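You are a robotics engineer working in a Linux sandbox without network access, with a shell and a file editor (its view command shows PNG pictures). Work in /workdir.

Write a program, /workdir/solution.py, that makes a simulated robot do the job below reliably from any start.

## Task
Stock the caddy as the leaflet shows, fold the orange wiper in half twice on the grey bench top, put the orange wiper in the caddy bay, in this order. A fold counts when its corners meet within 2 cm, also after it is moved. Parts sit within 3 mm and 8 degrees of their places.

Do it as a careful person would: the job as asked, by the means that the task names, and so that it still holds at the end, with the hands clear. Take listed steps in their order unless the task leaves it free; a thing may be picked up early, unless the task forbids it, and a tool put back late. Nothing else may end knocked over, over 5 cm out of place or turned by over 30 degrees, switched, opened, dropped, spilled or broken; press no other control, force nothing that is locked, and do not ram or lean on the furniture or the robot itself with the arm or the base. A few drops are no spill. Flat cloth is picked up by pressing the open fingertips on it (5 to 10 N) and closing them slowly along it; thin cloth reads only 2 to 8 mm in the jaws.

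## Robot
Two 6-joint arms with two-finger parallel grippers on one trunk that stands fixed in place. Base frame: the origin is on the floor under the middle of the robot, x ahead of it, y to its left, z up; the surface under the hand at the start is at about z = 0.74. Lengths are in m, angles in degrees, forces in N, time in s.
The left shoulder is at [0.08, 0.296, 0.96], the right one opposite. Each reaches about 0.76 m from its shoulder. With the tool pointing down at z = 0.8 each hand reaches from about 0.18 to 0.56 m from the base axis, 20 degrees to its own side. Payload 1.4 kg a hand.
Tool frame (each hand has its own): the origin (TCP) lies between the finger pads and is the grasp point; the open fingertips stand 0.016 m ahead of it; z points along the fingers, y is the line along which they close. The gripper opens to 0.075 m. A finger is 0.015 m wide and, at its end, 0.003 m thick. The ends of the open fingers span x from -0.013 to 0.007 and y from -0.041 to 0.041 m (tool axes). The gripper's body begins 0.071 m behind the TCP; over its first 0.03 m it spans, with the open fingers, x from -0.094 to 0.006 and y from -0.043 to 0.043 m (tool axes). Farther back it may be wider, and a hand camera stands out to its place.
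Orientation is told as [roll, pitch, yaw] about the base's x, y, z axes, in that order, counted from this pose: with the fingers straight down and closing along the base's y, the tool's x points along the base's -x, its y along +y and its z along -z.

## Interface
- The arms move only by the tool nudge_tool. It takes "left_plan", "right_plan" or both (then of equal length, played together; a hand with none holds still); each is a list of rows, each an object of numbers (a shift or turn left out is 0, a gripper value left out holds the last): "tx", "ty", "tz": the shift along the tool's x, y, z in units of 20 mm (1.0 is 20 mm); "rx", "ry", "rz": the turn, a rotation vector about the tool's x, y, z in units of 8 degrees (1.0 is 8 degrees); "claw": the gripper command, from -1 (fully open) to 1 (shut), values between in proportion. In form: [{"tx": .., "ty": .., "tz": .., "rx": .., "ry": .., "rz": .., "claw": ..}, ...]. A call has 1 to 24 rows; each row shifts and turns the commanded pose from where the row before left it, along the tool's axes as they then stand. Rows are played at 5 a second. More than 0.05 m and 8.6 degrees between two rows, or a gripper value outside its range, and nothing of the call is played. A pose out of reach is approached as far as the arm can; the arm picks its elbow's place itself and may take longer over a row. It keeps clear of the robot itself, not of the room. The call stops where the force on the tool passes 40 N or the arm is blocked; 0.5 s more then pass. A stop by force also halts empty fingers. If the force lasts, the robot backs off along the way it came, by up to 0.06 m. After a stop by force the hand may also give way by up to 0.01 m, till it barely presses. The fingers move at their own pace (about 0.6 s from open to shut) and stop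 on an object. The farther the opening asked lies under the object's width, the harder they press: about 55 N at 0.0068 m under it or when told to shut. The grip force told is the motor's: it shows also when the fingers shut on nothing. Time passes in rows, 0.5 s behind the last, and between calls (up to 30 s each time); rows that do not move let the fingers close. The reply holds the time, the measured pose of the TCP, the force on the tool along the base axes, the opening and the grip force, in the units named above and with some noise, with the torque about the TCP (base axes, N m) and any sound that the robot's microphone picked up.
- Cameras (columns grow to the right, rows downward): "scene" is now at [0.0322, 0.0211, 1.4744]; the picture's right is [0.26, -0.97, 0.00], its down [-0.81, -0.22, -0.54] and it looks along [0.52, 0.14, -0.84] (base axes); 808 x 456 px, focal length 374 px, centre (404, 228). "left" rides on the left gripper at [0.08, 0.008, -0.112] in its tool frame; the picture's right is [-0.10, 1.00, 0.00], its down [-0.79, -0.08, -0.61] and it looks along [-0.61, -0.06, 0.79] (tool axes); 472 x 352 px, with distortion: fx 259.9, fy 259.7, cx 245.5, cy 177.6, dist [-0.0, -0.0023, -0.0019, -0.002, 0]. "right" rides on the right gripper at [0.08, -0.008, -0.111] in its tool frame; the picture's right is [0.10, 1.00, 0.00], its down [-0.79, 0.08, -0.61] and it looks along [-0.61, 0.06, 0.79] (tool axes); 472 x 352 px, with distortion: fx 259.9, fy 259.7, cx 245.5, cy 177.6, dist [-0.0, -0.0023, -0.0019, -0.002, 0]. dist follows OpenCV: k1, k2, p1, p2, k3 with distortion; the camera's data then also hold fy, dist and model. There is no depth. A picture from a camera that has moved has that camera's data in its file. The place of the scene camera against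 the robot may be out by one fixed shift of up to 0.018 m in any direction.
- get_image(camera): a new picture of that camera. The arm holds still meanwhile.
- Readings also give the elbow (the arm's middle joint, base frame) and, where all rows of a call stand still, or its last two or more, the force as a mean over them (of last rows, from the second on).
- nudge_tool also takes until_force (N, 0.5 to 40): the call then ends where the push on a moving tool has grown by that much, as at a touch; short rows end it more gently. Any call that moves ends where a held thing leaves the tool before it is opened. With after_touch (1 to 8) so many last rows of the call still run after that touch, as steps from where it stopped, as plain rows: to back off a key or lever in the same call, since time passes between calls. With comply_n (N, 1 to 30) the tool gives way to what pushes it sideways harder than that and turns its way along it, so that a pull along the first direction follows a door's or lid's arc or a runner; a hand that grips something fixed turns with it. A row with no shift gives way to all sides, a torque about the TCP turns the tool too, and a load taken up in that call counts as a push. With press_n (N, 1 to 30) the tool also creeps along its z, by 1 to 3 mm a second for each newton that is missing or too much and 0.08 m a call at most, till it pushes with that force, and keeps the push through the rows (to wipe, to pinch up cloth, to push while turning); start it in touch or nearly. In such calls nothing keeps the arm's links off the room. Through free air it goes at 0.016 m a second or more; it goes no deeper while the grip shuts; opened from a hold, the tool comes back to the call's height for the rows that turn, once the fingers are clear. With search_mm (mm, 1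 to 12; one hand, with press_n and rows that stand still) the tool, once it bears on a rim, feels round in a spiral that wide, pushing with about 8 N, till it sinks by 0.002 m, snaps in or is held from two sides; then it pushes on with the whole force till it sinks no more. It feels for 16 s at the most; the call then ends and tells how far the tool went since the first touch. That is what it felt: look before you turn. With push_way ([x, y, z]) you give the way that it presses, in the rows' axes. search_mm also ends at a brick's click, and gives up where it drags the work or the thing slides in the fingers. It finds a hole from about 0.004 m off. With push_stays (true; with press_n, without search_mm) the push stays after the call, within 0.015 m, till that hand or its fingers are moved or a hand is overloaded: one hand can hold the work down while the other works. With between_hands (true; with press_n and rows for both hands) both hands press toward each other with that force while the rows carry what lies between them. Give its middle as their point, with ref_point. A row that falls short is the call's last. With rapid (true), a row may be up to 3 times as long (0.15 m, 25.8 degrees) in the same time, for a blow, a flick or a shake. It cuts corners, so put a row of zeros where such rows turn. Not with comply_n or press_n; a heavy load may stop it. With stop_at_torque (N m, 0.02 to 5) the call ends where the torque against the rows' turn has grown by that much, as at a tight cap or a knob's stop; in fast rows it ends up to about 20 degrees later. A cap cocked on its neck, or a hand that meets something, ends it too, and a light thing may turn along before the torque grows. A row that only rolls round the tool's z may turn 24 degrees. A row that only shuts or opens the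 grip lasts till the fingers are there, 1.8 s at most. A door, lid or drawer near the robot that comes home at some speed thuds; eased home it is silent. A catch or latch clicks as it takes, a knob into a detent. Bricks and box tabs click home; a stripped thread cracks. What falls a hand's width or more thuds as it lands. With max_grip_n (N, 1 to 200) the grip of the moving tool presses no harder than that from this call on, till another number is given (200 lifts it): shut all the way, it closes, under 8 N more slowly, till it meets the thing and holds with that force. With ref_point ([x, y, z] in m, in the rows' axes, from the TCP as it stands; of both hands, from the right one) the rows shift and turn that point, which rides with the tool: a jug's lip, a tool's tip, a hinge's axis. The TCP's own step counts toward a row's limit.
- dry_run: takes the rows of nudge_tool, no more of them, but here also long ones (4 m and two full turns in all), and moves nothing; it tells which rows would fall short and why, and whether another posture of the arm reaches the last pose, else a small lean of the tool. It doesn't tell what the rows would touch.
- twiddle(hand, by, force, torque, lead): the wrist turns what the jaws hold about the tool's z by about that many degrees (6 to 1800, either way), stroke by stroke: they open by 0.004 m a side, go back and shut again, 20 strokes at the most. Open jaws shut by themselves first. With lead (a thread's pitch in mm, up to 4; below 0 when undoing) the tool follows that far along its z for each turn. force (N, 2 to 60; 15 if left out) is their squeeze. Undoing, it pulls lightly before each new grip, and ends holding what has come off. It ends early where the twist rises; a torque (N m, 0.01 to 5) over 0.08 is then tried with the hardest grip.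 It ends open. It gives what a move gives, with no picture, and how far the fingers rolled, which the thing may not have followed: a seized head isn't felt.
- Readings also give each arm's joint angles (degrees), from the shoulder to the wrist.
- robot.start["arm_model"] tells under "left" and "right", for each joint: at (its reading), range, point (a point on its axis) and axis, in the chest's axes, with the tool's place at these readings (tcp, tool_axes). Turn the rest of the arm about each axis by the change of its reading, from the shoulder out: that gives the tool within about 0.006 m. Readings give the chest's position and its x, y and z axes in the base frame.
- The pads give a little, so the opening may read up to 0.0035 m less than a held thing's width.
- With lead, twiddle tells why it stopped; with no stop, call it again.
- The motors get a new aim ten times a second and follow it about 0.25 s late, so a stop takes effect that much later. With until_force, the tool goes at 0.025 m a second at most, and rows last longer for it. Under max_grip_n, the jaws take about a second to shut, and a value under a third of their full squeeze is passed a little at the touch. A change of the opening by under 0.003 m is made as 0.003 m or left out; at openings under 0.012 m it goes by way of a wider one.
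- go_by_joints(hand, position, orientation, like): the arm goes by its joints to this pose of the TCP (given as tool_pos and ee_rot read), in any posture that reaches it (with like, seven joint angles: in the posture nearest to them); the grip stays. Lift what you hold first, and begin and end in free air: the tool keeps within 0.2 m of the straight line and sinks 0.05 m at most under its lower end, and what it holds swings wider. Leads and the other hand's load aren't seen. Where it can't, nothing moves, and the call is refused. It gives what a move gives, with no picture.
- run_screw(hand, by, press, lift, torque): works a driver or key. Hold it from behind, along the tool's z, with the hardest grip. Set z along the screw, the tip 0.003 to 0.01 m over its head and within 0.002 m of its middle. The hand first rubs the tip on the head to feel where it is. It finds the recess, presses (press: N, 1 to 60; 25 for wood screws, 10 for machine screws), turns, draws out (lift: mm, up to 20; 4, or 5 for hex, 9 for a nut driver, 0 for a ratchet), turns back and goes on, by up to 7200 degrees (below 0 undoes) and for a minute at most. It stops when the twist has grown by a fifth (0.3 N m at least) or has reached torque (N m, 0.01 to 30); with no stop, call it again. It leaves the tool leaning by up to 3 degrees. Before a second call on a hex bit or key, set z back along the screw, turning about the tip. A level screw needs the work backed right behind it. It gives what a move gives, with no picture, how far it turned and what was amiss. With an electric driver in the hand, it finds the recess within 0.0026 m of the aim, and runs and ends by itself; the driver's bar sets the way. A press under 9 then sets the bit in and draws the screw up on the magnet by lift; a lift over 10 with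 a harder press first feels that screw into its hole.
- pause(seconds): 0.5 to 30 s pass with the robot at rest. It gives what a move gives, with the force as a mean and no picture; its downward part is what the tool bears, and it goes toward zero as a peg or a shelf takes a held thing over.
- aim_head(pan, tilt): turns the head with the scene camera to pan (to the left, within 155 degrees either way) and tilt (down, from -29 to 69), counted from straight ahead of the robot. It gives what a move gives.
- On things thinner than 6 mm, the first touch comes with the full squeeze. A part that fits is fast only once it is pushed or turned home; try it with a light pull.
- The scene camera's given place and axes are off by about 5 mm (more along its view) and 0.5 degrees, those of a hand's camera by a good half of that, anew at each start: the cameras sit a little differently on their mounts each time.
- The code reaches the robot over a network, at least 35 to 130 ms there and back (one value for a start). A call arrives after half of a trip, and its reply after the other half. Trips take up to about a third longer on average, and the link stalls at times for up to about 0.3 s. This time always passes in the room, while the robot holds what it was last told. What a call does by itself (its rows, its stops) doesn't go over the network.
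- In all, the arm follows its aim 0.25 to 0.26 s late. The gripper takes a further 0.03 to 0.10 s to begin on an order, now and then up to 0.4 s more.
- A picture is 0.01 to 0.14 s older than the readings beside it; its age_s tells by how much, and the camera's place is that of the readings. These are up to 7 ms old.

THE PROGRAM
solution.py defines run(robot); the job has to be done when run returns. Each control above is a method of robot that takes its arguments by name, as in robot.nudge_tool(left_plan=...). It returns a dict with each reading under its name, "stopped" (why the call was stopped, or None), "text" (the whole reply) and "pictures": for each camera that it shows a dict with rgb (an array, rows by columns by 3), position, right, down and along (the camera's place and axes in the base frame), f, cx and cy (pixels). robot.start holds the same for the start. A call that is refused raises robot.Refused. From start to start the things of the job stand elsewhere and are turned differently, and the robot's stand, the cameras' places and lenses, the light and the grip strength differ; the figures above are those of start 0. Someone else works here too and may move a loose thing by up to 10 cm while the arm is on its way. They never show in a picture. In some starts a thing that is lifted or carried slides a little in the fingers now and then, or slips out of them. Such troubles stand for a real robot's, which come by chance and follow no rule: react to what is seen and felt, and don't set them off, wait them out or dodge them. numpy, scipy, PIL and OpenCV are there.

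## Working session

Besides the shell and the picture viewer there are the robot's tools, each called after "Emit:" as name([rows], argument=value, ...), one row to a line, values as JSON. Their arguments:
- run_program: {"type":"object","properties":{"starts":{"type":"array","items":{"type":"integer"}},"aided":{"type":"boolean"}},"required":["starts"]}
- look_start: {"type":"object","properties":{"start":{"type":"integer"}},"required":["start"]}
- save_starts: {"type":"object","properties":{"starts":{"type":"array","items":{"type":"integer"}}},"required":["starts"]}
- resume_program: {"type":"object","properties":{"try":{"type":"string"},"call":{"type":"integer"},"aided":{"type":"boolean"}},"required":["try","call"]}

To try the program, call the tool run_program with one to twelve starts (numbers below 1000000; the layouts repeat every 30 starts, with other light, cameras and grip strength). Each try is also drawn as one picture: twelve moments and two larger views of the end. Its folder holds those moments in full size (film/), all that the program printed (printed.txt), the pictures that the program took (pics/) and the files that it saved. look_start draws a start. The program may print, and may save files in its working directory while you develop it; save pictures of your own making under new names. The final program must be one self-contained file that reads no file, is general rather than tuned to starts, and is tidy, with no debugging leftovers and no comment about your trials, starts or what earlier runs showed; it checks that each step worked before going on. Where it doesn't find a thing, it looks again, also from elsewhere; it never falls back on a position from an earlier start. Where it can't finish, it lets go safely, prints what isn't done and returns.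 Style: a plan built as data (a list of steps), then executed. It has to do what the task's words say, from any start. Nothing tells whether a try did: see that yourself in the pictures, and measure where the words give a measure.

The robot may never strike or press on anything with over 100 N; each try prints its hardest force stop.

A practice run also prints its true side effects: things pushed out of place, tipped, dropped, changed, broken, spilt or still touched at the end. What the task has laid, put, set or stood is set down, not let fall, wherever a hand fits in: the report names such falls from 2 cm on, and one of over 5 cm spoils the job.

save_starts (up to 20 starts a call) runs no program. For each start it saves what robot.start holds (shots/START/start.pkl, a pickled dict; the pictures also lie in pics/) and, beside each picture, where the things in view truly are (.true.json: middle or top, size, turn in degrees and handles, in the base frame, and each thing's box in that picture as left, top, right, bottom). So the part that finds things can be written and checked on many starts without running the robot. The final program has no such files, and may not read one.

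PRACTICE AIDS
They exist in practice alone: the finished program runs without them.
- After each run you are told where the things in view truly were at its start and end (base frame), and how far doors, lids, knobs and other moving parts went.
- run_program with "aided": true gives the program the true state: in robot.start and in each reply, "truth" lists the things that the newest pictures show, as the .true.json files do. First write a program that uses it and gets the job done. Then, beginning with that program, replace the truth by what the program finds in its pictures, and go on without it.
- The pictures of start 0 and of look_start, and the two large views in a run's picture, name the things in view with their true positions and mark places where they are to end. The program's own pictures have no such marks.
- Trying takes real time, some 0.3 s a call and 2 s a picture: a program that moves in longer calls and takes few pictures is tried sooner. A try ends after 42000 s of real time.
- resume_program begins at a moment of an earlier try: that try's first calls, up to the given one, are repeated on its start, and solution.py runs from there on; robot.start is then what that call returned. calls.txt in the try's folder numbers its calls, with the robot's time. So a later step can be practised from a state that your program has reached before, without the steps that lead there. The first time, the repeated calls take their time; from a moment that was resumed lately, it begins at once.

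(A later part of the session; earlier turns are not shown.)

View /workdir/view/v.png

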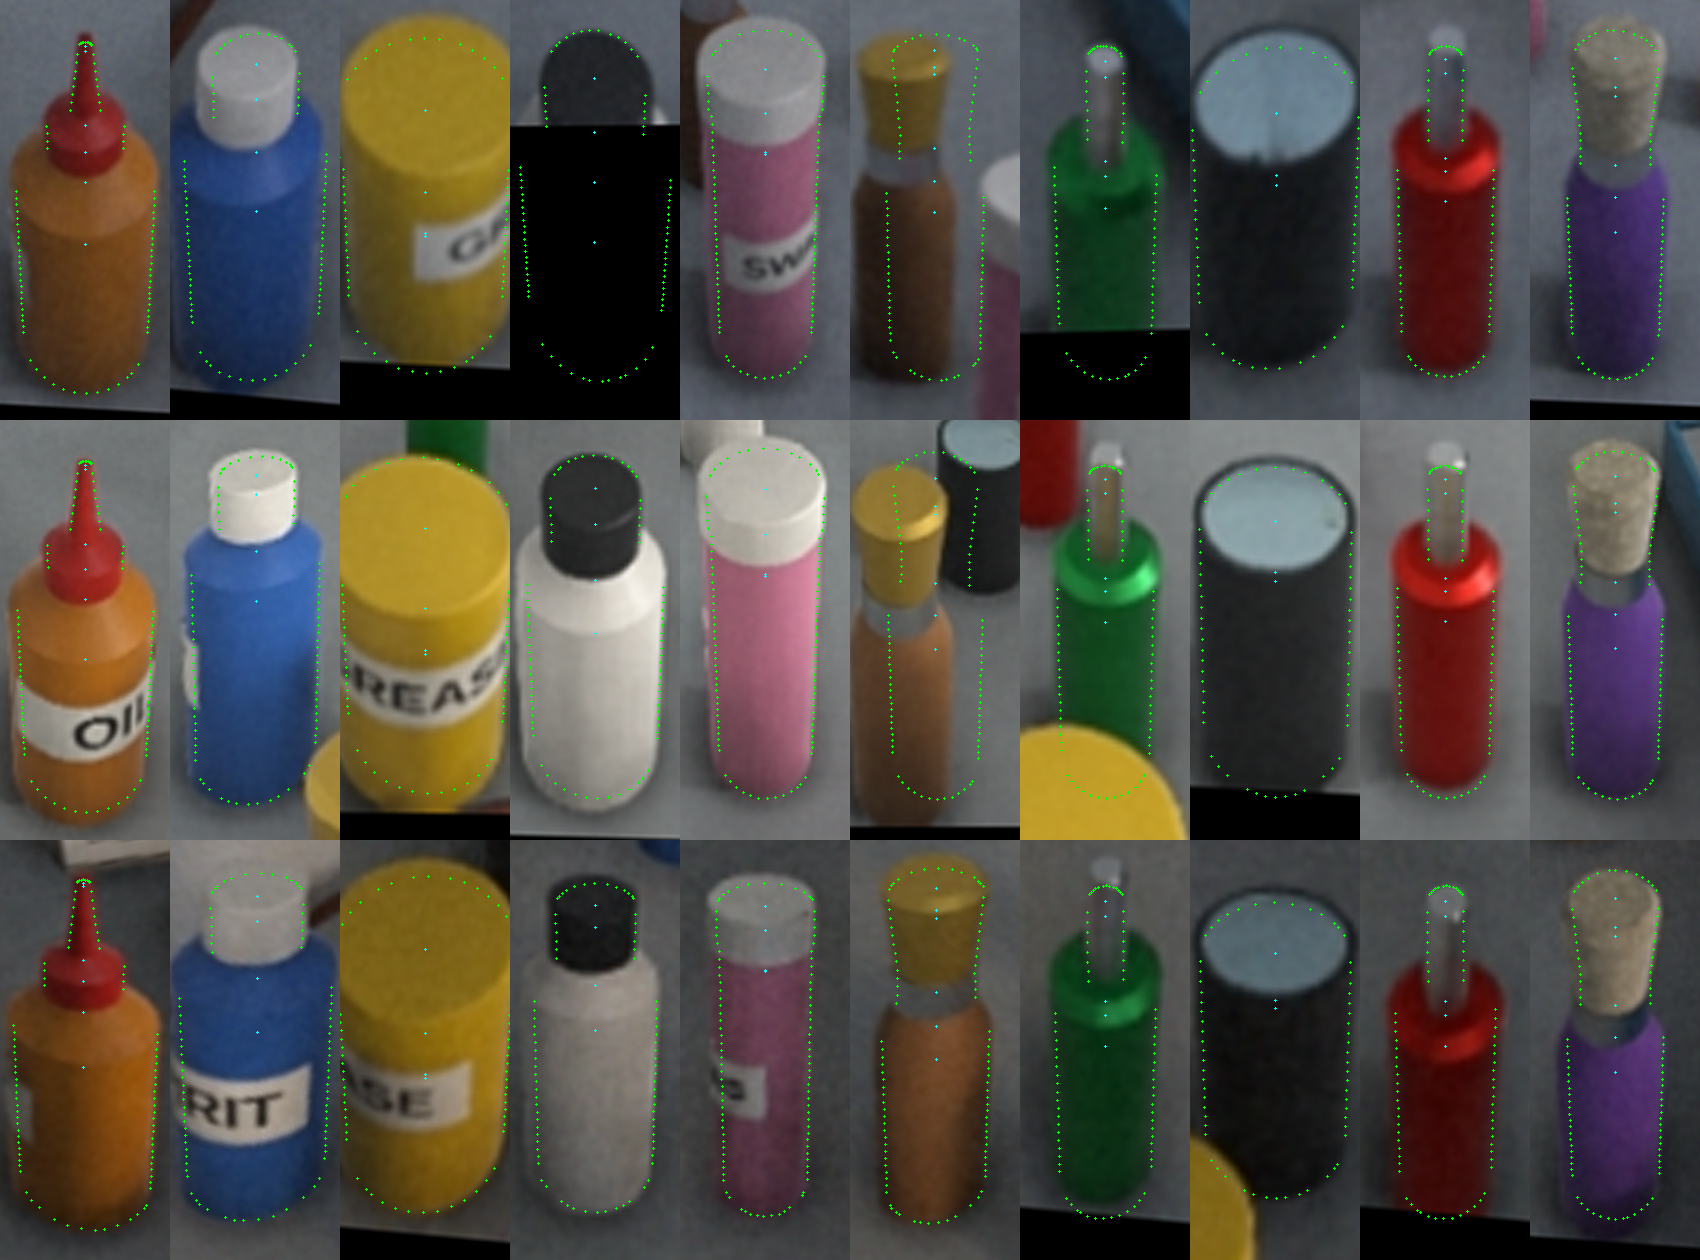

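```bash
cd /workdir; ls -la . dev dev/src; wc -l dev/src/*.py
```

```text
.:
total 72
drwxr-xr-x  8 agent agent  4096 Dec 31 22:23 .
drwxr-xr-x 22 root  root   4096 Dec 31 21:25 ..
drwxr-xr-x  3 agent agent  4096 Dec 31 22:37 dev
drwxr-xr-x  2 agent agent  4096 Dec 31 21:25 pics
drwxr-xr-x 14 agent agent  4096 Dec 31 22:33 runs
drwxr-xr-x 32 agent agent  4096 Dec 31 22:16 shots
-rw-r--r--  1 agent agent 35057 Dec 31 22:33 solution.py
drwxr-xr-x  3 agent agent  4096 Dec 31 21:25 start0
drwxr-xr-x  2 agent agent  4096 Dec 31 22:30 view

dev:
total 3364
drwxr-xr-x 3 agent agent    4096 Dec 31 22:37 .
drwxr-xr-x 8 agent agent    4096 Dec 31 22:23 ..
-rw-r--r-- 1 agent agent     725 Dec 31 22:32 build.py
-rw-r--r-- 1 agent agent 3308584 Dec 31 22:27 cal.pkl
-rw-r--r-- 1 agent agent    1833 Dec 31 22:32 dbg.py
-rw-r--r-- 1 agent agent     798 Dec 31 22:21 e1.py
-rw-r--r-- 1 agent agent    1807 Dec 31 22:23 e2.py
-rw-r--r-- 1 agent agent     950 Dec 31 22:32 e3.py
-rw-r--r-- 1 agent agent    1565 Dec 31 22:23 explore.py
-rw-r--r-- 1 agent agent    1794 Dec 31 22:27 fit1.py
-rw-r--r-- 1 agent agent    2132 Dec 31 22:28 fit2.py
-rw-r--r-- 1 agent agent    2249 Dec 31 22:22 geo0.py
-rw-r--r-- 1 agent agent    1567 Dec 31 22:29 hand0.py
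-rw-r--r-- 1 agent agent    3708 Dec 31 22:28 kin.py
-rw-r--r-- 1 agent agent   47743 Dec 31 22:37 lib.py
-rw-r--r-- 1 agent agent     994 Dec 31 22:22 mont.py
-rw-r--r-- 1 agent agent     852 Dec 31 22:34 parts0.py
-rw-r--r-- 1 agent agent     997 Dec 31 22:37 parts1.py
drwxr-xr-x 2 agent agent    4096 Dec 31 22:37 src
-rw-r--r-- 1 agent agent     809 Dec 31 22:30 tips0.py
-rw-r--r-- 1 agent agent    4972 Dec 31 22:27 trk.py
-rw-r--r-- 1 agent agent    1390 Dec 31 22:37 tu.py

dev/src:
total 68
drwxr-xr-x 2 agent agent  4096 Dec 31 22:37 .
drwxr-xr-x 3 agent agent  4096 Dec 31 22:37 ..
-rw-r--r-- 1 agent agent  2843 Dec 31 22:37 00_head.py
-rw-r--r-- 1 agent agent 10560 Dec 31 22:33 10_arm.py
-rw-r--r-- 1 agent agent  4292 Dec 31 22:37 20_view.py
-rw-r--r-- 1 agent agent  4726 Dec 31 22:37 25_things.py
-rw-r--r-- 1 agent agent 13095 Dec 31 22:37 30_deck.py
-rw-r--r-- 1 agent agent 10380 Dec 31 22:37 35_parts.py
  101 dev/src/00_head.py
  241 dev/src/10_arm.py
  102 dev/src/20_view.py
  131 dev/src/25_things.py
  276 dev/src/30_deck.py
  201 dev/src/35_parts.py
 1052 total
```

```bash
cd /workdir/dev; cat src/00_head.py src/10_arm.py
```

```text
"""Stock the press care caddy, fold the orange wiper twice and lay it in the caddy's bay.

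Lengths are in metres and angles in degrees unless a name says otherwise. A pose is a
4 x 4 matrix in the base frame. The arms' readings are some degrees off, so the program
first fits their errors to pictures of the caddy's deck and then works in corrected poses.
"""

from dataclasses import dataclass, field
from functools import cached_property
from itertools import product

import cv2
import numpy as np
from scipy import ndimage
from scipy.optimize import least_squares
from scipy.spatial.transform import Rotation

BENCH_Z = 0.74
UP = np.array([0.0, 0.0, 1.0])


class Trouble(Exception):
    """A step could not be done."""


# ---------------------------------------------------------------- poses


def pose_of(point, axes=np.eye(3)):
    pose = np.eye(4)
    pose[:3, :3], pose[:3, 3] = axes, point
    return pose


def small_motion(six):
    """The pose given by a shift and a rotation vector in radians."""
    return pose_of(six[:3], Rotation.from_rotvec(six[3:6]).as_matrix())


def six_of(pose):
    return np.r_[pose[:3, 3], Rotation.from_matrix(pose[:3, :3]).as_rotvec()]


def between(start, end):
    """The end pose as seen from the start pose."""
    return np.linalg.solve(start, end)


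def carry(pose, points):
    return np.asarray(points) @ pose[:3, :3].T + pose[:3, 3]


def shifted(pose, by):
    return pose_of(pose[:3, 3] + by, pose[:3, :3])


def blend(start, end, share):
    turn = Rotation.from_matrix(start[:3, :3].T @ end[:3, :3]).as_rotvec()
    axes = start[:3, :3] @ Rotation.from_rotvec(turn * share).as_matrix()
    return pose_of(start[:3, 3] + share * (end[:3, 3] - start[:3, 3]), axes)


def gap(start, end):
    """Distance and angle between two poses."""
    six = six_of(between(start, end))
    return np.linalg.norm(six[:3]), np.degrees(np.linalg.norm(six[3:]))


def unit(vector):
    vector = np.asarray(vector, float)
    return vector / np.maximum(np.linalg.norm(vector, axis=-1, keepdims=True), 1e-12)


def level(heading):
    """The level unit vector with this heading."""
    angle = np.radians(heading)
    return np.stack([np.cos(angle), np.sin(angle), 0 * angle], -1)


def heading_of(vector):
    return np.degrees(np.arctan2(vector[..., 1], vector[..., 0]))


def wrapped(angle):
    return (angle + 180) % 360 - 180


def at_height(point, z):
    return np.array([point[0], point[1], z])


def tool_axes(heading, lean, roll=0.0):
    """Axes of a tool whose fingers lean from straight down toward a heading."""
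    angles = np.stack(np.broadcast_arrays(roll, -np.asarray(lean), heading), -1)
    return Rotation.from_euler("xyz", angles, degrees=True).as_matrix() * [-1, 1, -1]


def tool_pose(point, heading, lean, roll=0.0):
    return pose_of(point, tool_axes(heading, lean, roll))


# ---------------------------------------------------------------- the arms

SIDE = {"left": 1.0, "right": -1.0}
SHOULDER_OUT, UPPER_ARM, FOREARM, WRIST, HAND, TCP_ASIDE = 0.02, 0.264, 0.2522, 0.074, 0.1666, 0.044
FOREARM_BEND = np.radians(13.76)
JOINT_RANGE = np.array([[-148, 173], [-88, 118], [2, 175], [-88, 88], [2, 178], [-118, 118]], float)
FULL_OPENING = 0.075
CAMERA_PLACE = np.array([0.08, 0.0, -0.112])
# A finger from its tip up: z, the x of its sloping edge, its thickness.
FINGER_SHAPE = [(0.014, -0.010, 0.003), (0.005, -0.018, 0.004), (-0.005, -0.027, 0.005), (-0.015, -0.036, 0.007),
                (-0.027, -0.047, 0.012), (-0.040, -0.060, 0.017), (-0.057, -0.090, 0.023)]


def arm_root(hand):
    return np.array([0.06, 0.3 * SIDE[hand], 0.96])


def solve_arm(hand, points, axes):
    """Joint angles for tool points and axes, and the length that the arm has to spare."""
    side = SIDE[hand]
    tool_x, tool_z = axes[..., :, 0], axes[..., :, 2]
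    wrist = points - TCP_ASIDE * tool_x - HAND * tool_z - arm_root(hand)
    swing = heading_of(wrist)
    out, across = level(swing), level(swing + 90)
    pitch = np.arctan2((tool_z * out).sum(-1), tool_z[..., 2] + 0 * swing) % (2 * np.pi)
    far = (wrist * out).sum(-1) - WRIST * np.sin(pitch) - SHOULDER_OUT
    high = wrist[..., 2] - WRIST * np.cos(pitch)
    span = np.hypot(far, high)
    bend = np.arccos(np.clip((span**2 - UPPER_ARM**2 - FOREARM**2) / (2 * UPPER_ARM * FOREARM), -1, 1))
    shoulder = np.arctan2(far, high) - np.arctan2(FOREARM * np.sin(bend), UPPER_ARM + FOREARM * np.cos(bend))
    elbow = bend + FOREARM_BEND
    rest_x = np.cos(pitch)[..., None] * out - np.sin(pitch)[..., None] * UP
    twist = np.arctan2((np.cross(rest_x, tool_x) * tool_z).sum(-1), (rest_x * tool_x).sum(-1))
    sideways = np.pi / 2 + side * np.arcsin(np.clip((tool_z * across).sum(-1), -1, 1))
    angles = [-side * np.radians(swing), shoulder, elbow, pitch - shoulder - elbow, sideways, -side * twist]
    return np.degrees(np.stack(angles, -1)), UPPER_ARM + FOREARM - span


def in_reach(hand, points, axes, spare=0.012, room=4.0):
    angles, left_over = solve_arm(hand, points, axes)
    inside = (angles > JOINT_RANGE[:, 0] + room) & (angles < JOINT_RANGE[:, 1] - room)
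    return inside.all(-1) & (left_over > spare)


def joints_at(hand, pose):
    return solve_arm(hand, pose[:3, 3], pose[:3, :3])[0]


def arm_chain(hand, angles):
    """The shoulder, elbow and two wrist points at these joint angles, and the tool's pose."""
    side = SIDE[hand]
    shoulder, elbow, wrist, sideways, twist = np.radians(angles[1:])
    out, across = level(-side * angles[0]), level(90 - side * angles[0])

    def along(angle):
        return np.sin(angle) * out + np.cos(angle) * UP

    pitch = shoulder + elbow + wrist
    links = [arm_root(hand) + SHOULDER_OUT * out, UPPER_ARM * along(shoulder),
             FOREARM * along(shoulder + elbow - FOREARM_BEND), WRIST * along(pitch)]
    points = np.cumsum(links, 0)
    tool_z = np.sin(sideways) * along(pitch) - side * np.cos(sideways) * across
    rest_x = along(pitch + np.pi / 2)
    tool_x = np.cos(twist) * rest_x - side * np.sin(twist) * np.cross(tool_z, rest_x)
    axes = np.stack([tool_x, np.cross(tool_z, tool_x), tool_z], 1)
    return points, pose_of(points[3] + HAND * tool_z + TCP_ASIDE * tool_x, axes)


def hand_balls(hand, opening):
    """Balls that fill the hand, in the tool's frame: rows of x, y, z and radius."""
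    balls = []
    for z, far_x, thick in FINGER_SHAPE:
        for x in np.linspace(0.007 - thick / 2, far_x + thick / 2, 2 + int((0.007 - far_x) / 0.014)):
            balls += [(x, side * (opening + thick) / 2, z, thick / 2) for side in (-1, 1)]
    balls += [(x, y, -0.076, 0.014) for x in (-0.082, -0.044, -0.006) for y in (-0.034, -0.011, 0.011, 0.034)]
    balls += [(-TCP_ASIDE, 0, z, 0.032) for z in (-0.11, -0.14, -0.17)]
    balls += [(x, 0.004 * SIDE[hand], -0.118, 0.008) for x in (0.005, 0.025, 0.045, 0.06)]
    return np.array(balls + [(0.084, 0.008 * SIDE[hand], -0.117, 0.019)])


def lowest_of(pose):
    """The height of the open hand's lowest point."""
    balls = hand_balls("left", FULL_OPENING)
    return (carry(pose, balls[:, :3])[:, 2] - balls[:, 3]).min()


def reading_error(hand, read, errors):
    """The motion that takes a pose as read to the real one.

    errors[:6] are joint offsets; errors[6:8] tell how far shoulder and wrist sag for each
    metre that their loads stand out.
    """
    angles = joints_at(hand, read)
    points, nominal = arm_chain(hand, angles)
    out = (points - points[0]) @ level(-SIDE[hand] * angles[0])
    offsets = errors[:6].copy()
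    offsets[1] += errors[6] * (out[1] + out[2] + out[3]) / 3
    offsets[3] += errors[7] * (out[3] - out[2])
    return arm_chain(hand, angles + offsets)[1] @ np.linalg.inv(nominal)


@dataclass
class Arm:
    """What is known of one arm: readings, last command, fitted errors."""

    hand: str
    errors: np.ndarray = field(default_factory=lambda: np.zeros(8))
    camera_error: np.ndarray = field(default_factory=lambda: np.eye(4))
    read: np.ndarray = None
    command: np.ndarray = None
    force: np.ndarray = None
    opening: float = FULL_OPENING

    def take(self, reply):
        roll, pitch, yaw = reply[f"{self.hand}_ee_rot"]
        self.read = tool_pose(reply[f"{self.hand}_tool_pos"], yaw, -pitch, roll)
        self.force = np.array(reply.get(f"{self.hand}_mean force", reply[f"{self.hand}_contact_force"]))
        self.opening = reply[f"{self.hand}_opening"]

    def real(self, read):
        return reading_error(self.hand, read, self.errors) @ read

    def as_read(self, real):
        read = real
        for _ in range(3):
            read = np.linalg.solve(reading_error(self.hand, read, self.errors), real)
        return read

    @property
    def pose(self):
        return self.real(self.read)

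    @property
    def point(self):
        return self.pose[:3, 3]


def claw_for(opening):
    return float(np.clip(1 - 2 * opening / FULL_OPENING, -1, 1))


def row_between(start, end):
    six = six_of(between(start, end))
    values = np.r_[six[:3] / 0.02, np.degrees(six[3:]) / 8]
    return dict(zip(("tx", "ty", "tz", "rx", "ry", "rz"), values.tolist()))


class Rig:
    """The robot, moved and read in corrected poses."""

    def __init__(self, robot):
        self.robot = robot
        self.arms = {hand: Arm(hand) for hand in SIDE}
        self.scene_error = np.eye(4)
        self.take(robot.start)
        for arm in self.arms.values():
            arm.command = arm.read

    def take(self, reply):
        for arm in self.arms.values():
            arm.take(reply)
        return reply

    def play(self, ways, step=0.04, opening=None, rest=0, **options):
        """Command hands through equally many poses as read; tells why it stopped, if it did."""
        commands = {hand: [self.arms[hand].command] for hand in ways}
        for goals in zip(*ways.values()):
            starts = [commands[hand][-1] for hand in ways]
            gaps = np.array([gap(start, goal) for start, goal in zip(starts, goals)])
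            count = max(1, int(np.ceil((gaps / [step, min(8.0, 400 * step)]).max() - 1e-6)))
            for hand, start, goal in zip(ways, starts, goals):
                commands[hand] += [blend(start, goal, (k + 1) / count) for k in range(count)]
        plans = {}
        for hand, poses in commands.items():
            poses += poses[-1:] * rest
            plans[hand] = [row_between(*pair) for pair in zip(poses, poses[1:])]
            if opening is not None:
                plans[hand][0]["claw"] = claw_for(opening)
        total = len(next(iter(plans.values())))
        for part in np.array_split(np.arange(total), -(-total // 24)):
            rows = {f"{hand}_plan": [plan[k] for k in part] for hand, plan in plans.items()}
            reply = self.take(self.robot.nudge_tool(**rows, **options))
            for hand in ways:
                arm = self.arms[hand]
                arm.command = commands[hand][part[-1] + 1]
                dbg_move(self, hand, reply, options)  #dbg
                if reply["stopped"] or "press_n" in options or gap(arm.command, arm.read)[0] > 0.02:
                    arm.command = arm.read
            if reply["stopped"]:
                return reply["stopped"]
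        return None

    def move(self, hand, *poses, **options):
        return self.move_together({hand: poses}, **options)

    def move_together(self, ways, **options):
        return self.play({hand: [self.arms[hand].as_read(pose) for pose in way] for hand, way in ways.items()},
                         **options)

    def push(self, hand, by, **options):
        """Shift the command, so that whatever the hand trails it by is kept."""
        return self.play({hand: [shifted(self.arms[hand].command, by)]}, **options)

    def settle(self, hand, pose, within=0.001, tries=4):
        """Lead the command past a pose until friction lets the hand come to it."""
        arm = self.arms[hand]
        goal = arm.as_read(pose)
        for _ in range(tries):
            distance, angle = gap(arm.read, goal)
            if distance < within and angle < 0.7:
                break
            self.play({hand: [arm.command @ between(arm.read, goal)]})

    def set_jaws(self, hand, opening, **options):
        self.push(hand, 0, opening=opening, **options)
        return self.arms[hand].opening

    def swing(self, goals, **options):
        """Take hands to poses by turning their joints evenly, never sinking below both ends."""
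        ways = {}
        for hand, goal in goals.items():
            arm = self.arms[hand]
            ends = arm.command, arm.as_read(goal)
            start, end = (joints_at(hand, pose) for pose in ends)
            way = [arm_chain(hand, start + share * (end - start))[1] for share in (0.25, 0.5, 0.75)]
            floor = min(map(lowest_of, ends))
            ways[hand] = [shifted(pose, UP * max(0, floor - lowest_of(pose))) for pose in way] + [ends[1]]
        return self.play(ways, **options)

    def look(self, camera):
        view = View(self.robot.get_image(camera=camera)["pictures"][camera])
        if camera == "scene":
            view.pose = view.given @ self.scene_error
        else:
            arm = self.arms[camera]
            view.read, view.tool, view.opening = arm.read, arm.pose, arm.opening
            view.pose = reading_error(camera, arm.read, arm.errors) @ view.given @ arm.camera_error
        dbg_view(self, camera, view)  #dbg
        return view
```

```bash
cd /workdir/dev; cat src/20_view.py src/25_things.py
```

```text
# ---------------------------------------------------------------- pictures


class View:
    """A picture without lens distortion, and the pose of its camera."""

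    def __init__(self, picture):
        self.focal = np.array([picture["f"], picture.get("fy", picture["f"])])
        self.centre = np.array([picture["cx"], picture["cy"]])
        self.rgb = picture["rgb"].astype(np.float32)
        if "dist" in picture:
            matrix = np.r_[np.c_[np.diag(self.focal), self.centre], [UP]]
            maps = cv2.initUndistortRectifyMap(matrix, np.asarray(picture["dist"], float), None, matrix,
                                               self.rgb.shape[1::-1], cv2.CV_32FC1)
            self.rgb = cv2.remap(self.rgb, *maps, cv2.INTER_LINEAR, borderMode=cv2.BORDER_REPLICATE)
        axes = np.stack([picture["right"], picture["down"], picture["along"]], 1)
        self.given = self.pose = pose_of(picture["position"], Rotation.from_matrix(axes).as_matrix())
        self.read = self.tool = self.opening = None

    @property
    def eye(self):
        return self.pose[:3, 3]

    @cached_property
    def smooth(self):
        return blurred(self.rgb, 0.7)

    def project(self, points, pose=None):
        pose = self.pose if pose is None else pose
        local = (np.asarray(points) - pose[:3, 3]) @ pose[:3, :3]
        return local[..., :2] / np.maximum(local[..., 2:], 1e-3) * self.focal + self.centre

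    def rays(self, pixels):
        flat = (np.asarray(pixels, float) - self.centre) / self.focal
        return unit(np.concatenate([flat, np.ones_like(flat[..., :1])], -1) @ self.pose[:3, :3].T)

    def on_plane(self, pixels, z):
        rays = self.rays(pixels)
        return self.eye + rays * (z - self.eye[2]) / np.minimum(rays[..., 2:], -1e-3)

    def inside(self, pixels, border=2):
        return ((pixels >= border) & (pixels < np.array(self.rgb.shape[1::-1]) - 1 - border)).all(-1)

    def sample(self, pixels, image=None):
        image = self.rgb if image is None else image
        places = pixels.reshape(-1, pixels.shape[-2], 2).astype(np.float32)
        values = cv2.remap(image, places, None, cv2.INTER_LINEAR, borderMode=cv2.BORDER_REPLICATE)
        return values.reshape(pixels.shape[:-1] + image.shape[2:])


class Chart:
    """A level grid of cells; rows run along the base's x, columns along its y."""

    def __init__(self, low, high, cell):
        self.low, self.cell = np.array(low[:2], float), cell
        self.shape = tuple(np.ceil((np.array(high[:2]) - self.low) / cell).astype(int) + 1)

    def points(self, z):
        places = self.place(np.moveaxis(np.indices(self.shape), 0, -1))
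        return np.concatenate([places, np.full(self.shape + (1,), z)], -1)

    def place(self, cells):
        return self.low + np.asarray(cells) * self.cell

    def cells(self, points):
        return (np.asarray(points)[..., :2] - self.low) / self.cell

    def read(self, values, points, outside=0.0):
        cells = np.moveaxis(self.cells(points), -1, 0)
        return ndimage.map_coordinates(values.astype(float), cells, order=1, cval=outside)


def blurred(image, sigma):
    return cv2.GaussianBlur(image.astype(np.float32), (0, 0), sigma)


def tint(rgb):
    """Colour without brightness."""
    logs = np.log(np.asarray(rgb, np.float32) + 20)
    return logs - logs.mean(-1, keepdims=True)


def largest_patch(mask):
    labels, count = ndimage.label(mask)
    return labels == 1 + np.argmax(np.bincount(labels.ravel())[1:]) if count else mask


def peaks(scores, places):
    """Where each row of scores is highest, between the evenly spaced places; how high; if inside."""
    best = np.clip(scores.argmax(1), 1, len(places) - 2)
    before, top, after = (scores[np.arange(len(best)), best + k] for k in (-1, 0, 1))
    share = np.clip((before - after) / np.minimum(2 * (before - 2 * top + after), -1e-6), -1, 1)
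    return places[best] + share * (places[1] - places[0]), top, (top >= before) & (top >= after)


def image_normals(view, points, tangents, pose=None):
    """Pixels of points on a curve and the curve's unit normals in the picture."""
    pixels = view.project(points, pose)
    along = view.project(points + 1e-4 * tangents, pose) - pixels
    return pixels, unit(np.stack([along[..., 1], -along[..., 0]], -1))


# ---------------------------------------------------------------- the caddy and its parts

CADDY_HALF = np.array([0.15, 0.10])
DECK_Z = BENCH_Z + 0.024
BAY_Z = BENCH_Z + 0.004
BAY_MIDDLE, BAY_HALF = np.array([-0.05, 0.0, 0.0]), 0.096

# How the parts' paints look beside a bench top of (128, 128, 128).
PAINTS = {
    "orange": (175, 90, 25), "blue": (40, 75, 160), "yellow": (180, 140, 20), "white": (195, 188, 180),
    "pink": (185, 90, 125), "brown": (125, 72, 38), "green": (18, 100, 35), "black": (35, 34, 34),
    "red": (145, 22, 22), "purple": (85, 40, 125), "gold": (165, 125, 35), "beige": (165, 145, 115),
    "lens": (140, 160, 170),
}


@dataclass(frozen=True)
class Kind:
    """A part as the leaflet shows it: the step it goes in at, its socket and its shape.

    The shape lists height, radius (both in mm) and the paint of the band that ends there,
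    from the foot up; the body's straight side is its first band after the foot's taper.
    """

    name: str
    step: int
    row: int
    column: int
    ring: float
    shape: tuple
    label: tuple = (0, 0)

    @property
    def socket(self):
        """The socket's mouth in the caddy's frame."""
        return np.array([(0.121, 0.072)[self.row], 0.037 * (2 - self.column), DECK_Z])

    @cached_property
    def heights(self):
        return np.array([band[0] for band in self.shape]) / 1000

    @cached_property
    def radii(self):
        return np.array([band[1] for band in self.shape]) / 1000

    @property
    def paint(self):
        return self.shape[2][2]

    @property
    def radius(self):
        return self.radii[2]

    @property
    def length(self):
        return self.heights[-1]

    def radius_at(self, heights):
        return np.interp(heights, self.heights, self.radii)


def body(paint, radius, height):
    return (0, radius - 2.5, None), (4, radius, paint), (height, radius, paint)


def brush(handle, bristles):
    return body(handle, 9, 49) + ((55, 6.5, handle), (63, 6.2, None), (81, 7.5, bristles), (82, 6.5, bristles),
                                  (82, 0, bristles))


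def gauge(paint):
    return body(paint, 7, 45) + ((48, 4.5, paint), (48, 2.4, paint), (65, 2.4, None), (65, 0, None))


KINDS = [
    Kind("oil bottle", 2, 0, 0, 0.0168, body("orange", 14, 52) + (
        (61, 7.5, "orange"), (69, 7.5, "red"), (71, 3, "red"), (88, 1.2, "red"), (88, 0, "red")), (22, 43)),
    Kind("spirit bottle", 2, 0, 1, 0.0158, body("blue", 13, 54) + (
        (62, 7.5, "blue"), (75, 7.5, "white"), (75, 0, "white")), (22, 43)),
    Kind("grease pot", 2, 0, 2, 0.0158, body("yellow", 13, 39) + (
        (39, 13.5, "yellow"), (49, 13.5, "yellow"), (49, 0, "yellow")), (19, 37)),
    Kind("polish bottle", 3, 0, 3, 0.0147, body("white", 12, 49) + (
        (56, 7.5, "white"), (69, 7.5, "black"), (69, 0, "black")), (24, 40)),
    Kind("swab tube", 3, 0, 4, 0.0127, body("pink", 10, 70) + (
        (70, 10.5, "pink"), (80, 10.5, "white"), (80, 0, "white")), (28, 55)),
    Kind("brass brush", 4, 1, 0, 0.0117, brush("brown", "gold")),
    Kind("go gauge", 4, 1, 1, 0.0097, gauge("green")),
    Kind("loupe", 4, 1, 2, 0.0137, body("black", 11, 42) + ((42, 9.5, "black"), (42, 0, "lens"))),
    Kind("no-go gauge", 5, 1, 3, 0.0097, gauge("red")),
    Kind("bristle brush", 5, 1, 4, 0.0118, brush("purple", "beige")),
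]


@dataclass
class Part:
    """Where a part is: the middle of its foot and the unit vector toward its top."""

    kind: Kind
    foot: np.ndarray
    axis: np.ndarray = field(default_factory=UP.copy)
    seated: bool = False

    @property
    def middle(self):
        return self.foot + self.axis * self.kind.length / 2

    @property
    def tilt(self):
        return np.degrees(np.arccos(np.clip(self.axis[2], -1, 1)))

    def moved(self, motion):
        return Part(self.kind, carry(motion, self.foot), motion[:3, :3] @ self.axis)

    def distance(self, points):
        """How far points lie outside the part."""
        offsets = points - self.foot
        along = offsets @ self.axis
        aside = np.sqrt(np.maximum((offsets**2).sum(-1) - along**2, 0))
        kind = self.kind
        wide = kind.radii > kind.radius - 0.001
        stages = (kind.radii.max(), kind.heights[wide].max() + 0.003), (kind.radii[4:].max(), kind.length)
        gaps = [(aside - radius, np.maximum(along - top, -along)) for radius, top in stages]
        return np.min([np.minimum(np.maximum(a, b), 0) + np.hypot(np.maximum(a, 0), np.maximum(b, 0))
                       for a, b in gaps], 0)


def caddy_pose(x, y, heading):
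    """The caddy's frame: on the floor under its middle, x toward the deck."""
    return pose_of([x, y, 0], Rotation.from_euler("z", heading, degrees=True).as_matrix())
```

```bash
cd /workdir/dev; cat src/30_deck.py
```

```text
# ---------------------------------------------------------------- finding the caddy

BENCH_CHART = Chart((0.10, -0.62), (0.90, 0.62), 0.002)


def bench_colour(view):
    """The colour of the bare bench, which takes up most of the middle of the work area."""
    pixels = view.project(Chart((0.35, -0.35), (0.65, 0.35), 0.01).points(BENCH_Z))
    colours = view.sample(pixels)[view.inside(pixels)]
    tints = tint(colours)
    plain = np.linalg.norm(tints - np.median(tints, 0), axis=1) < 0.08
    return np.median(colours[plain], 0)


def blueness(view):
    tints = tint(view.rgb) - tint(bench_colour(view))
    return tints @ np.float32([-0.8, 0.2, 0.6])


def caddy_outline(caddy, eye):
    """Points along the caddy's outline as seen from the eye, and outward directions."""
    points, outward = [], []
    for axis in (0, 1):
        for sign in (-1, 1):
            local = np.zeros((30, 3))
            local[:, axis] = sign * CADDY_HALF[axis]
            local[:, 1 - axis] = np.linspace(-0.9, 0.9, 30) * CADDY_HALF[1 - axis]
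            side, normal = carry(caddy, local), sign * caddy[:3, axis]
            side[:, 2] = np.where((eye - side) @ normal > 0, BENCH_Z, DECK_Z)
            points.append(side)
            outward.append(np.tile(normal, (30, 1)))
    return np.concatenate(points), np.concatenate(outward)


def outline_marks(view, caddy, blue, reach):
    """Where the caddy's outline is seen: points in its frame, their pixels and normals."""
    points, outward = caddy_outline(caddy, view.eye)
    pixels, normals = image_normals(view, points, np.cross(UP, outward))
    normals *= np.sign(((view.project(points + 1e-3 * outward) - pixels) * normals).sum(1, keepdims=True))
    steps = np.arange(-reach, reach + 0.1, 0.5)
    inner, outer = (view.sample(pixels[:, None] + (steps + aside)[:, None] * normals[:, None], blue)
                    for aside in (-0.75, 0.75))
    offsets, strength, found = peaks(inner - outer, steps)
    found &= strength > 0.04
    return carry(np.linalg.inv(caddy), points[found]), (pixels + offsets[:, None] * normals)[found], normals[found]


def find_caddy(view):
    """The caddy's pose from a scene picture, or None."""
    blue = blueness(view)
    pixels = view.project(BENCH_CHART.points(BAY_Z))
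    mask = (view.sample(pixels, blurred(blue, 1.0)) > 0.2) & view.inside(pixels)
    bay = largest_patch(ndimage.binary_opening(mask, np.ones((15, 15))))
    if bay.sum() * BENCH_CHART.cell**2 < 0.025:
        return None
    middle, _, heading = cv2.minAreaRect(BENCH_CHART.place(np.argwhere(bay)).astype(np.float32))
    heading = (heading + 45) % 90 - 45
    guess = np.r_[middle - BAY_MIDDLE[0] * level(heading)[:2], heading]
    for reach in (8, 5, 3, 2):
        points, seen, normals = outline_marks(view, caddy_pose(*guess), blue, reach)
        if len(points) < 50:
            return None
        guess = least_squares(lambda v: ((view.project(carry(caddy_pose(*v), points)) - seen) * normals).sum(1),
                              guess, loss="cauchy", f_scale=reach / 4, x_scale=[0.01, 0.01, 1]).x
    return caddy_pose(*guess)


def ring_samples(count):
    """Points round the deck's coloured rings in the caddy's frame, outward directions, hues."""
    rings = [kind for kind in KINDS if kind.paint not in ("white", "black")]
    around = level(np.arange(count) * 360 / count)
    points = np.concatenate([kind.socket + kind.ring * around for kind in rings])
    return points, np.tile(around, (len(rings), 1)), np.repeat([PAINTS[kind.paint] for kind in rings], count, 0)


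def search_deck(view, camera, reach):
    """A rough pose of the camera in the caddy's frame, from a guess that may be far off."""
    points, _, colours = ring_samples(16)
    tints = tint(blurred(view.rgb, 1.0))
    ridges = blurred(tints, 1.0) - blurred(tints, 4.0)
    border = 4 * reach
    maps = {colour: np.pad(np.clip(ridges @ unit(tint(colour)).astype(np.float32), -0.03, 0.08), border)
            for colour in set(map(tuple, colours))}
    sight = carry(np.linalg.inv(camera), points.mean(0))
    best = (-np.inf, camera, None)
    for turn in np.radians(np.arange(-9, 10, 3)):
        for nearer in (-0.04, 0.0, 0.04):
            trial = camera @ small_motion(np.r_[sight * nearer, unit(sight) * turn])
            pixels = np.round(view.project(points, trial)).astype(int)
            votes = np.zeros((2 * reach + 1,) * 2, np.float32)
            for colour, (u, v) in zip(colours, np.maximum(pixels + border - reach, 0)):
                window = maps[tuple(colour)][v:v + 2 * reach + 1, u:u + 2 * reach + 1]
                if window.shape == votes.shape:
                    votes += window
            if votes.max() > best[0]:
                v, u = np.unravel_index(votes.argmax(), votes.shape)
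                best = (votes.max(), trial, pixels + [u - reach, v - reach])
    _, camera, pixels = best
    fit = least_squares(lambda six: np.r_[(view.project(points, camera @ small_motion(six)) - pixels).ravel(),
                                          six[:3] / 0.002], np.zeros(6))
    return camera @ small_motion(fit.x)


def ring_marks(view, camera, points, outward, colours, reach):
    """The middle of each ring's coloured line, looked for across where it is expected."""
    pixels, normals = image_normals(view, points, np.cross(UP, outward), camera)
    half_width = np.abs(((view.project(points + 0.0014 * outward, camera) - pixels) * normals).sum(1))
    steps = np.arange(-reach, reach + 0.1, 0.5)
    hues = unit(colours - colours.mean(1, keepdims=True))

    def strength(aside):
        places = pixels[:, None] + (steps + aside[:, None])[..., None] * normals[:, None]
        return (view.sample(places) * hues[:, None]).sum(-1)

    line = sum(strength(k * half_width / 2) for k in (-1, 0, 1)) / 3
    flanks = strength(-half_width - 1.8), strength(half_width + 1.8)
    offsets, height, found = peaks(line - sum(flanks) / 2, steps)
    nearest = np.abs(steps - offsets[:, None]).argmin(1)
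    uneven = np.abs(flanks[0] - flanks[1])[np.arange(len(nearest)), nearest]
    found &= (height > 5) & (uneven < 0.9 * height) & view.inside(pixels, 6)
    return pixels + offsets[:, None] * normals, normals, found


@dataclass
class Sighting:
    """A camera's pose in the caddy's frame, and the covariance of its six errors."""

    view: View
    camera: np.ndarray
    spread: np.ndarray
    marks: int

    @property
    def caddy(self):
        return self.view.pose @ np.linalg.inv(self.camera)


def sight_deck(view, caddy, search=0, hidden=None):
    """Fit the deck's rings to a hand camera's picture; None if too little of them is seen."""
    camera = between(caddy, view.pose)
    if search:
        camera = search_deck(view, camera, search)
    points, outward, colours = ring_samples(32)
    if hidden is not None:
        free = ~hidden(view.project(points, camera))
        points, outward, colours = points[free], outward[free], colours[free]
    trust = np.repeat([1 / 0.05, 1 / 0.2], 3)
    six = np.zeros(6)
    for reach in (5, 4, 3, 2, 1.5):
        if len(points) < 30:
            return None
        seen, normals, found = ring_marks(view, camera @ small_motion(six), points, outward, colours, reach)

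        def misses(trial):
            pixels = view.project(points[found], camera @ small_motion(trial))
            return np.r_[((pixels - seen[found]) * normals[found]).sum(1), trial * trust]

        fit = least_squares(misses, six, loss="cauchy", f_scale=reach / 4)
        six = fit.x
    marks = int((np.abs(fit.fun[:-6]) < 0.7).sum())
    if marks < 30:
        return None
    return Sighting(view, camera @ small_motion(six), np.linalg.inv(fit.jac.T @ fit.jac), marks)


# ---------------------------------------------------------------- calibration

FINGERTIPS = np.array([[0.005, -0.0385, 0.015], [0.005, 0.0385, 0.015]])


def seen_fingertips(views):
    """Pixels of the open fingertips: they stay dark while all else changes between pictures."""
    view = views[0]
    grey = np.sort([each.rgb.mean(-1) for each in views], 0)[-2]
    tips = []
    for guess in view.project(carry(view.read, FINGERTIPS), view.given):
        corner = np.round(guess).astype(int) - (22, 25)
        window = cv2.resize(grey[corner[1]:corner[1] + 55, corner[0]:corner[0] + 45], None, fx=4, fy=4)
        dark, bright = np.percentile(window, [3, 50])
        rows, columns = np.nonzero(largest_patch(window < dark + 0.45 * (bright - dark)))
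        end = rows < rows.min() + 10
        tip = corner + (np.array([columns[end].mean(), rows.min()]) + 0.5) / 4 - 0.5
        tips.append(tip if np.linalg.norm(tip - guess) < 20 else guess)
    return np.array(tips)


def fit_arms(rig, sightings, caddy):
    """Fit both arms' errors and the caddy's pose to sightings of the deck; returns that pose."""
    usual = np.r_[np.zeros(6), 0.5, 3.7, np.zeros(6)]
    spread = np.r_[1, 1, 1, 1.5, 2.5, 4, 1.0, 1.5, [0.003] * 3, [np.radians(0.35)] * 3]
    wobble = np.diag(np.repeat([0.0006, np.radians(0.12)], 3) ** 2)
    weights = {hand: [np.linalg.inv(np.linalg.cholesky(each.spread + wobble)) for each in group]
               for hand, group in sightings.items()}
    tips = {hand: seen_fingertips([each.view for each in group]) for hand, group in sightings.items()}
    dbg_save('tips', tips=tips)  #dbg

    def unpack(values):
        errors = dict(zip(sightings, usual + values[3:].reshape(-1, len(usual)) * spread))
        return caddy @ caddy_pose(*(values[:3] * [0.012, 0.012, 1.0])), errors

    def misses(values):
        place, errors = unpack(values)
        terms = [values]
        for hand, group in sightings.items():
            mount = small_motion(errors[hand][8:])
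            for each, weight in zip(group, weights[hand]):
                camera = reading_error(hand, each.view.read, errors[hand]) @ each.view.given @ mount
                terms.append(weight @ six_of(between(place @ each.camera, camera)))
            view = group[0].view
            pixels = view.project(carry(view.read, FINGERTIPS), view.given @ mount)
            terms.append((pixels - tips[hand]).ravel() / 0.8)
        return np.concatenate(terms)

    fit = least_squares(misses, np.zeros(3 + len(usual) * len(sightings)), loss="soft_l1", f_scale=2.0, max_nfev=20)
    place, errors = unpack(fit.x)
    dbg('cal', np.sqrt(np.mean(fit.fun**2)), place[:2, 3], {h: np.r_[e[:8], e[8:11] * 1e3, np.degrees(e[11:])] for h, e in errors.items()})  #dbg
    for hand, values in errors.items():
        rig.arms[hand].errors, rig.arms[hand].camera_error = values[:8], small_motion(values[8:])
    return place


def fit_scene_camera(view, caddy, seen_caddy):
    """The correction that makes the scene camera see the caddy where the hands found it."""
    points, seen, normals = outline_marks(view, seen_caddy, blueness(view), 2)
    points = carry(caddy, points)
    spread = np.repeat([0.009, np.radians(0.3)], 3)

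    def misses(values):
        pixels = view.project(points, view.given @ small_motion(values * spread))
        return np.r_[((pixels - seen) * normals).sum(1) / 1.5, values]

    return small_motion(least_squares(misses, np.zeros(6), loss="soft_l1").x * spread)


def deck_viewpoints(hand, caddy, count=7):
    """Varied tool poses, clear of all on the bench, from which the hand's camera sees the deck."""
    deck = carry(caddy, [0.096, 0.0, DECK_Z])
    straight = heading_of(deck - arm_root(hand))
    poses = []
    for aside, lean, roll in product(range(-40, 41, 20), range(0, 46, 15), (-15, 0, 15)):
        axes = tool_axes(straight + aside, lean, roll)
        for distance in np.arange(0.18, 0.40, 0.02):
            pose = pose_of(deck - distance * unit(axes @ [-0.36, 0.0, 0.93]) - axes @ CAMERA_PLACE, axes)
            wrist = arm_chain(hand, joints_at(hand, pose))[0][2]
            if (lowest_of(pose) > BENCH_Z + 0.115 and wrist[1] < caddy[1, 3] + 0.28
                    and in_reach(hand, pose[:3, 3], axes, spare=0.02)):
                poses.append(pose)
                break
    angles = np.array([joints_at(hand, pose) for pose in poses])
    apart = np.linalg.norm(angles[:, None] - angles, axis=-1)
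    chosen = [apart.sum(1).argmin()]
    while len(chosen) < min(count, len(poses)):
        chosen.append(apart[chosen].min(0).argmax())
    return [poses[k] for k in sorted(chosen, key=lambda k: angles[k, 5])]


def park_pose(hand):
    return tool_pose([0.28, 0.29 * SIDE[hand], 1.14], 0, 55)


def calibrate(rig, caddy):
    """Show the deck to both hands' cameras and fit the arms; returns the caddy's pose."""
    sightings = {}
    for hand in SIDE:
        sightings[hand] = []
        for pose in deck_viewpoints(hand, caddy):
            rig.swing({hand: pose})
            sighting = sight_deck(rig.look(hand), caddy, search=50)
            if sighting and sighting.marks > 100:
                sightings[hand].append(sighting)
        rig.swing({hand: park_pose(hand)})
        if len(sightings[hand]) < 4:
            raise Trouble(f"the {hand} hand's camera does not find the caddy's deck")
    return fit_arms(rig, sightings, caddy)
```

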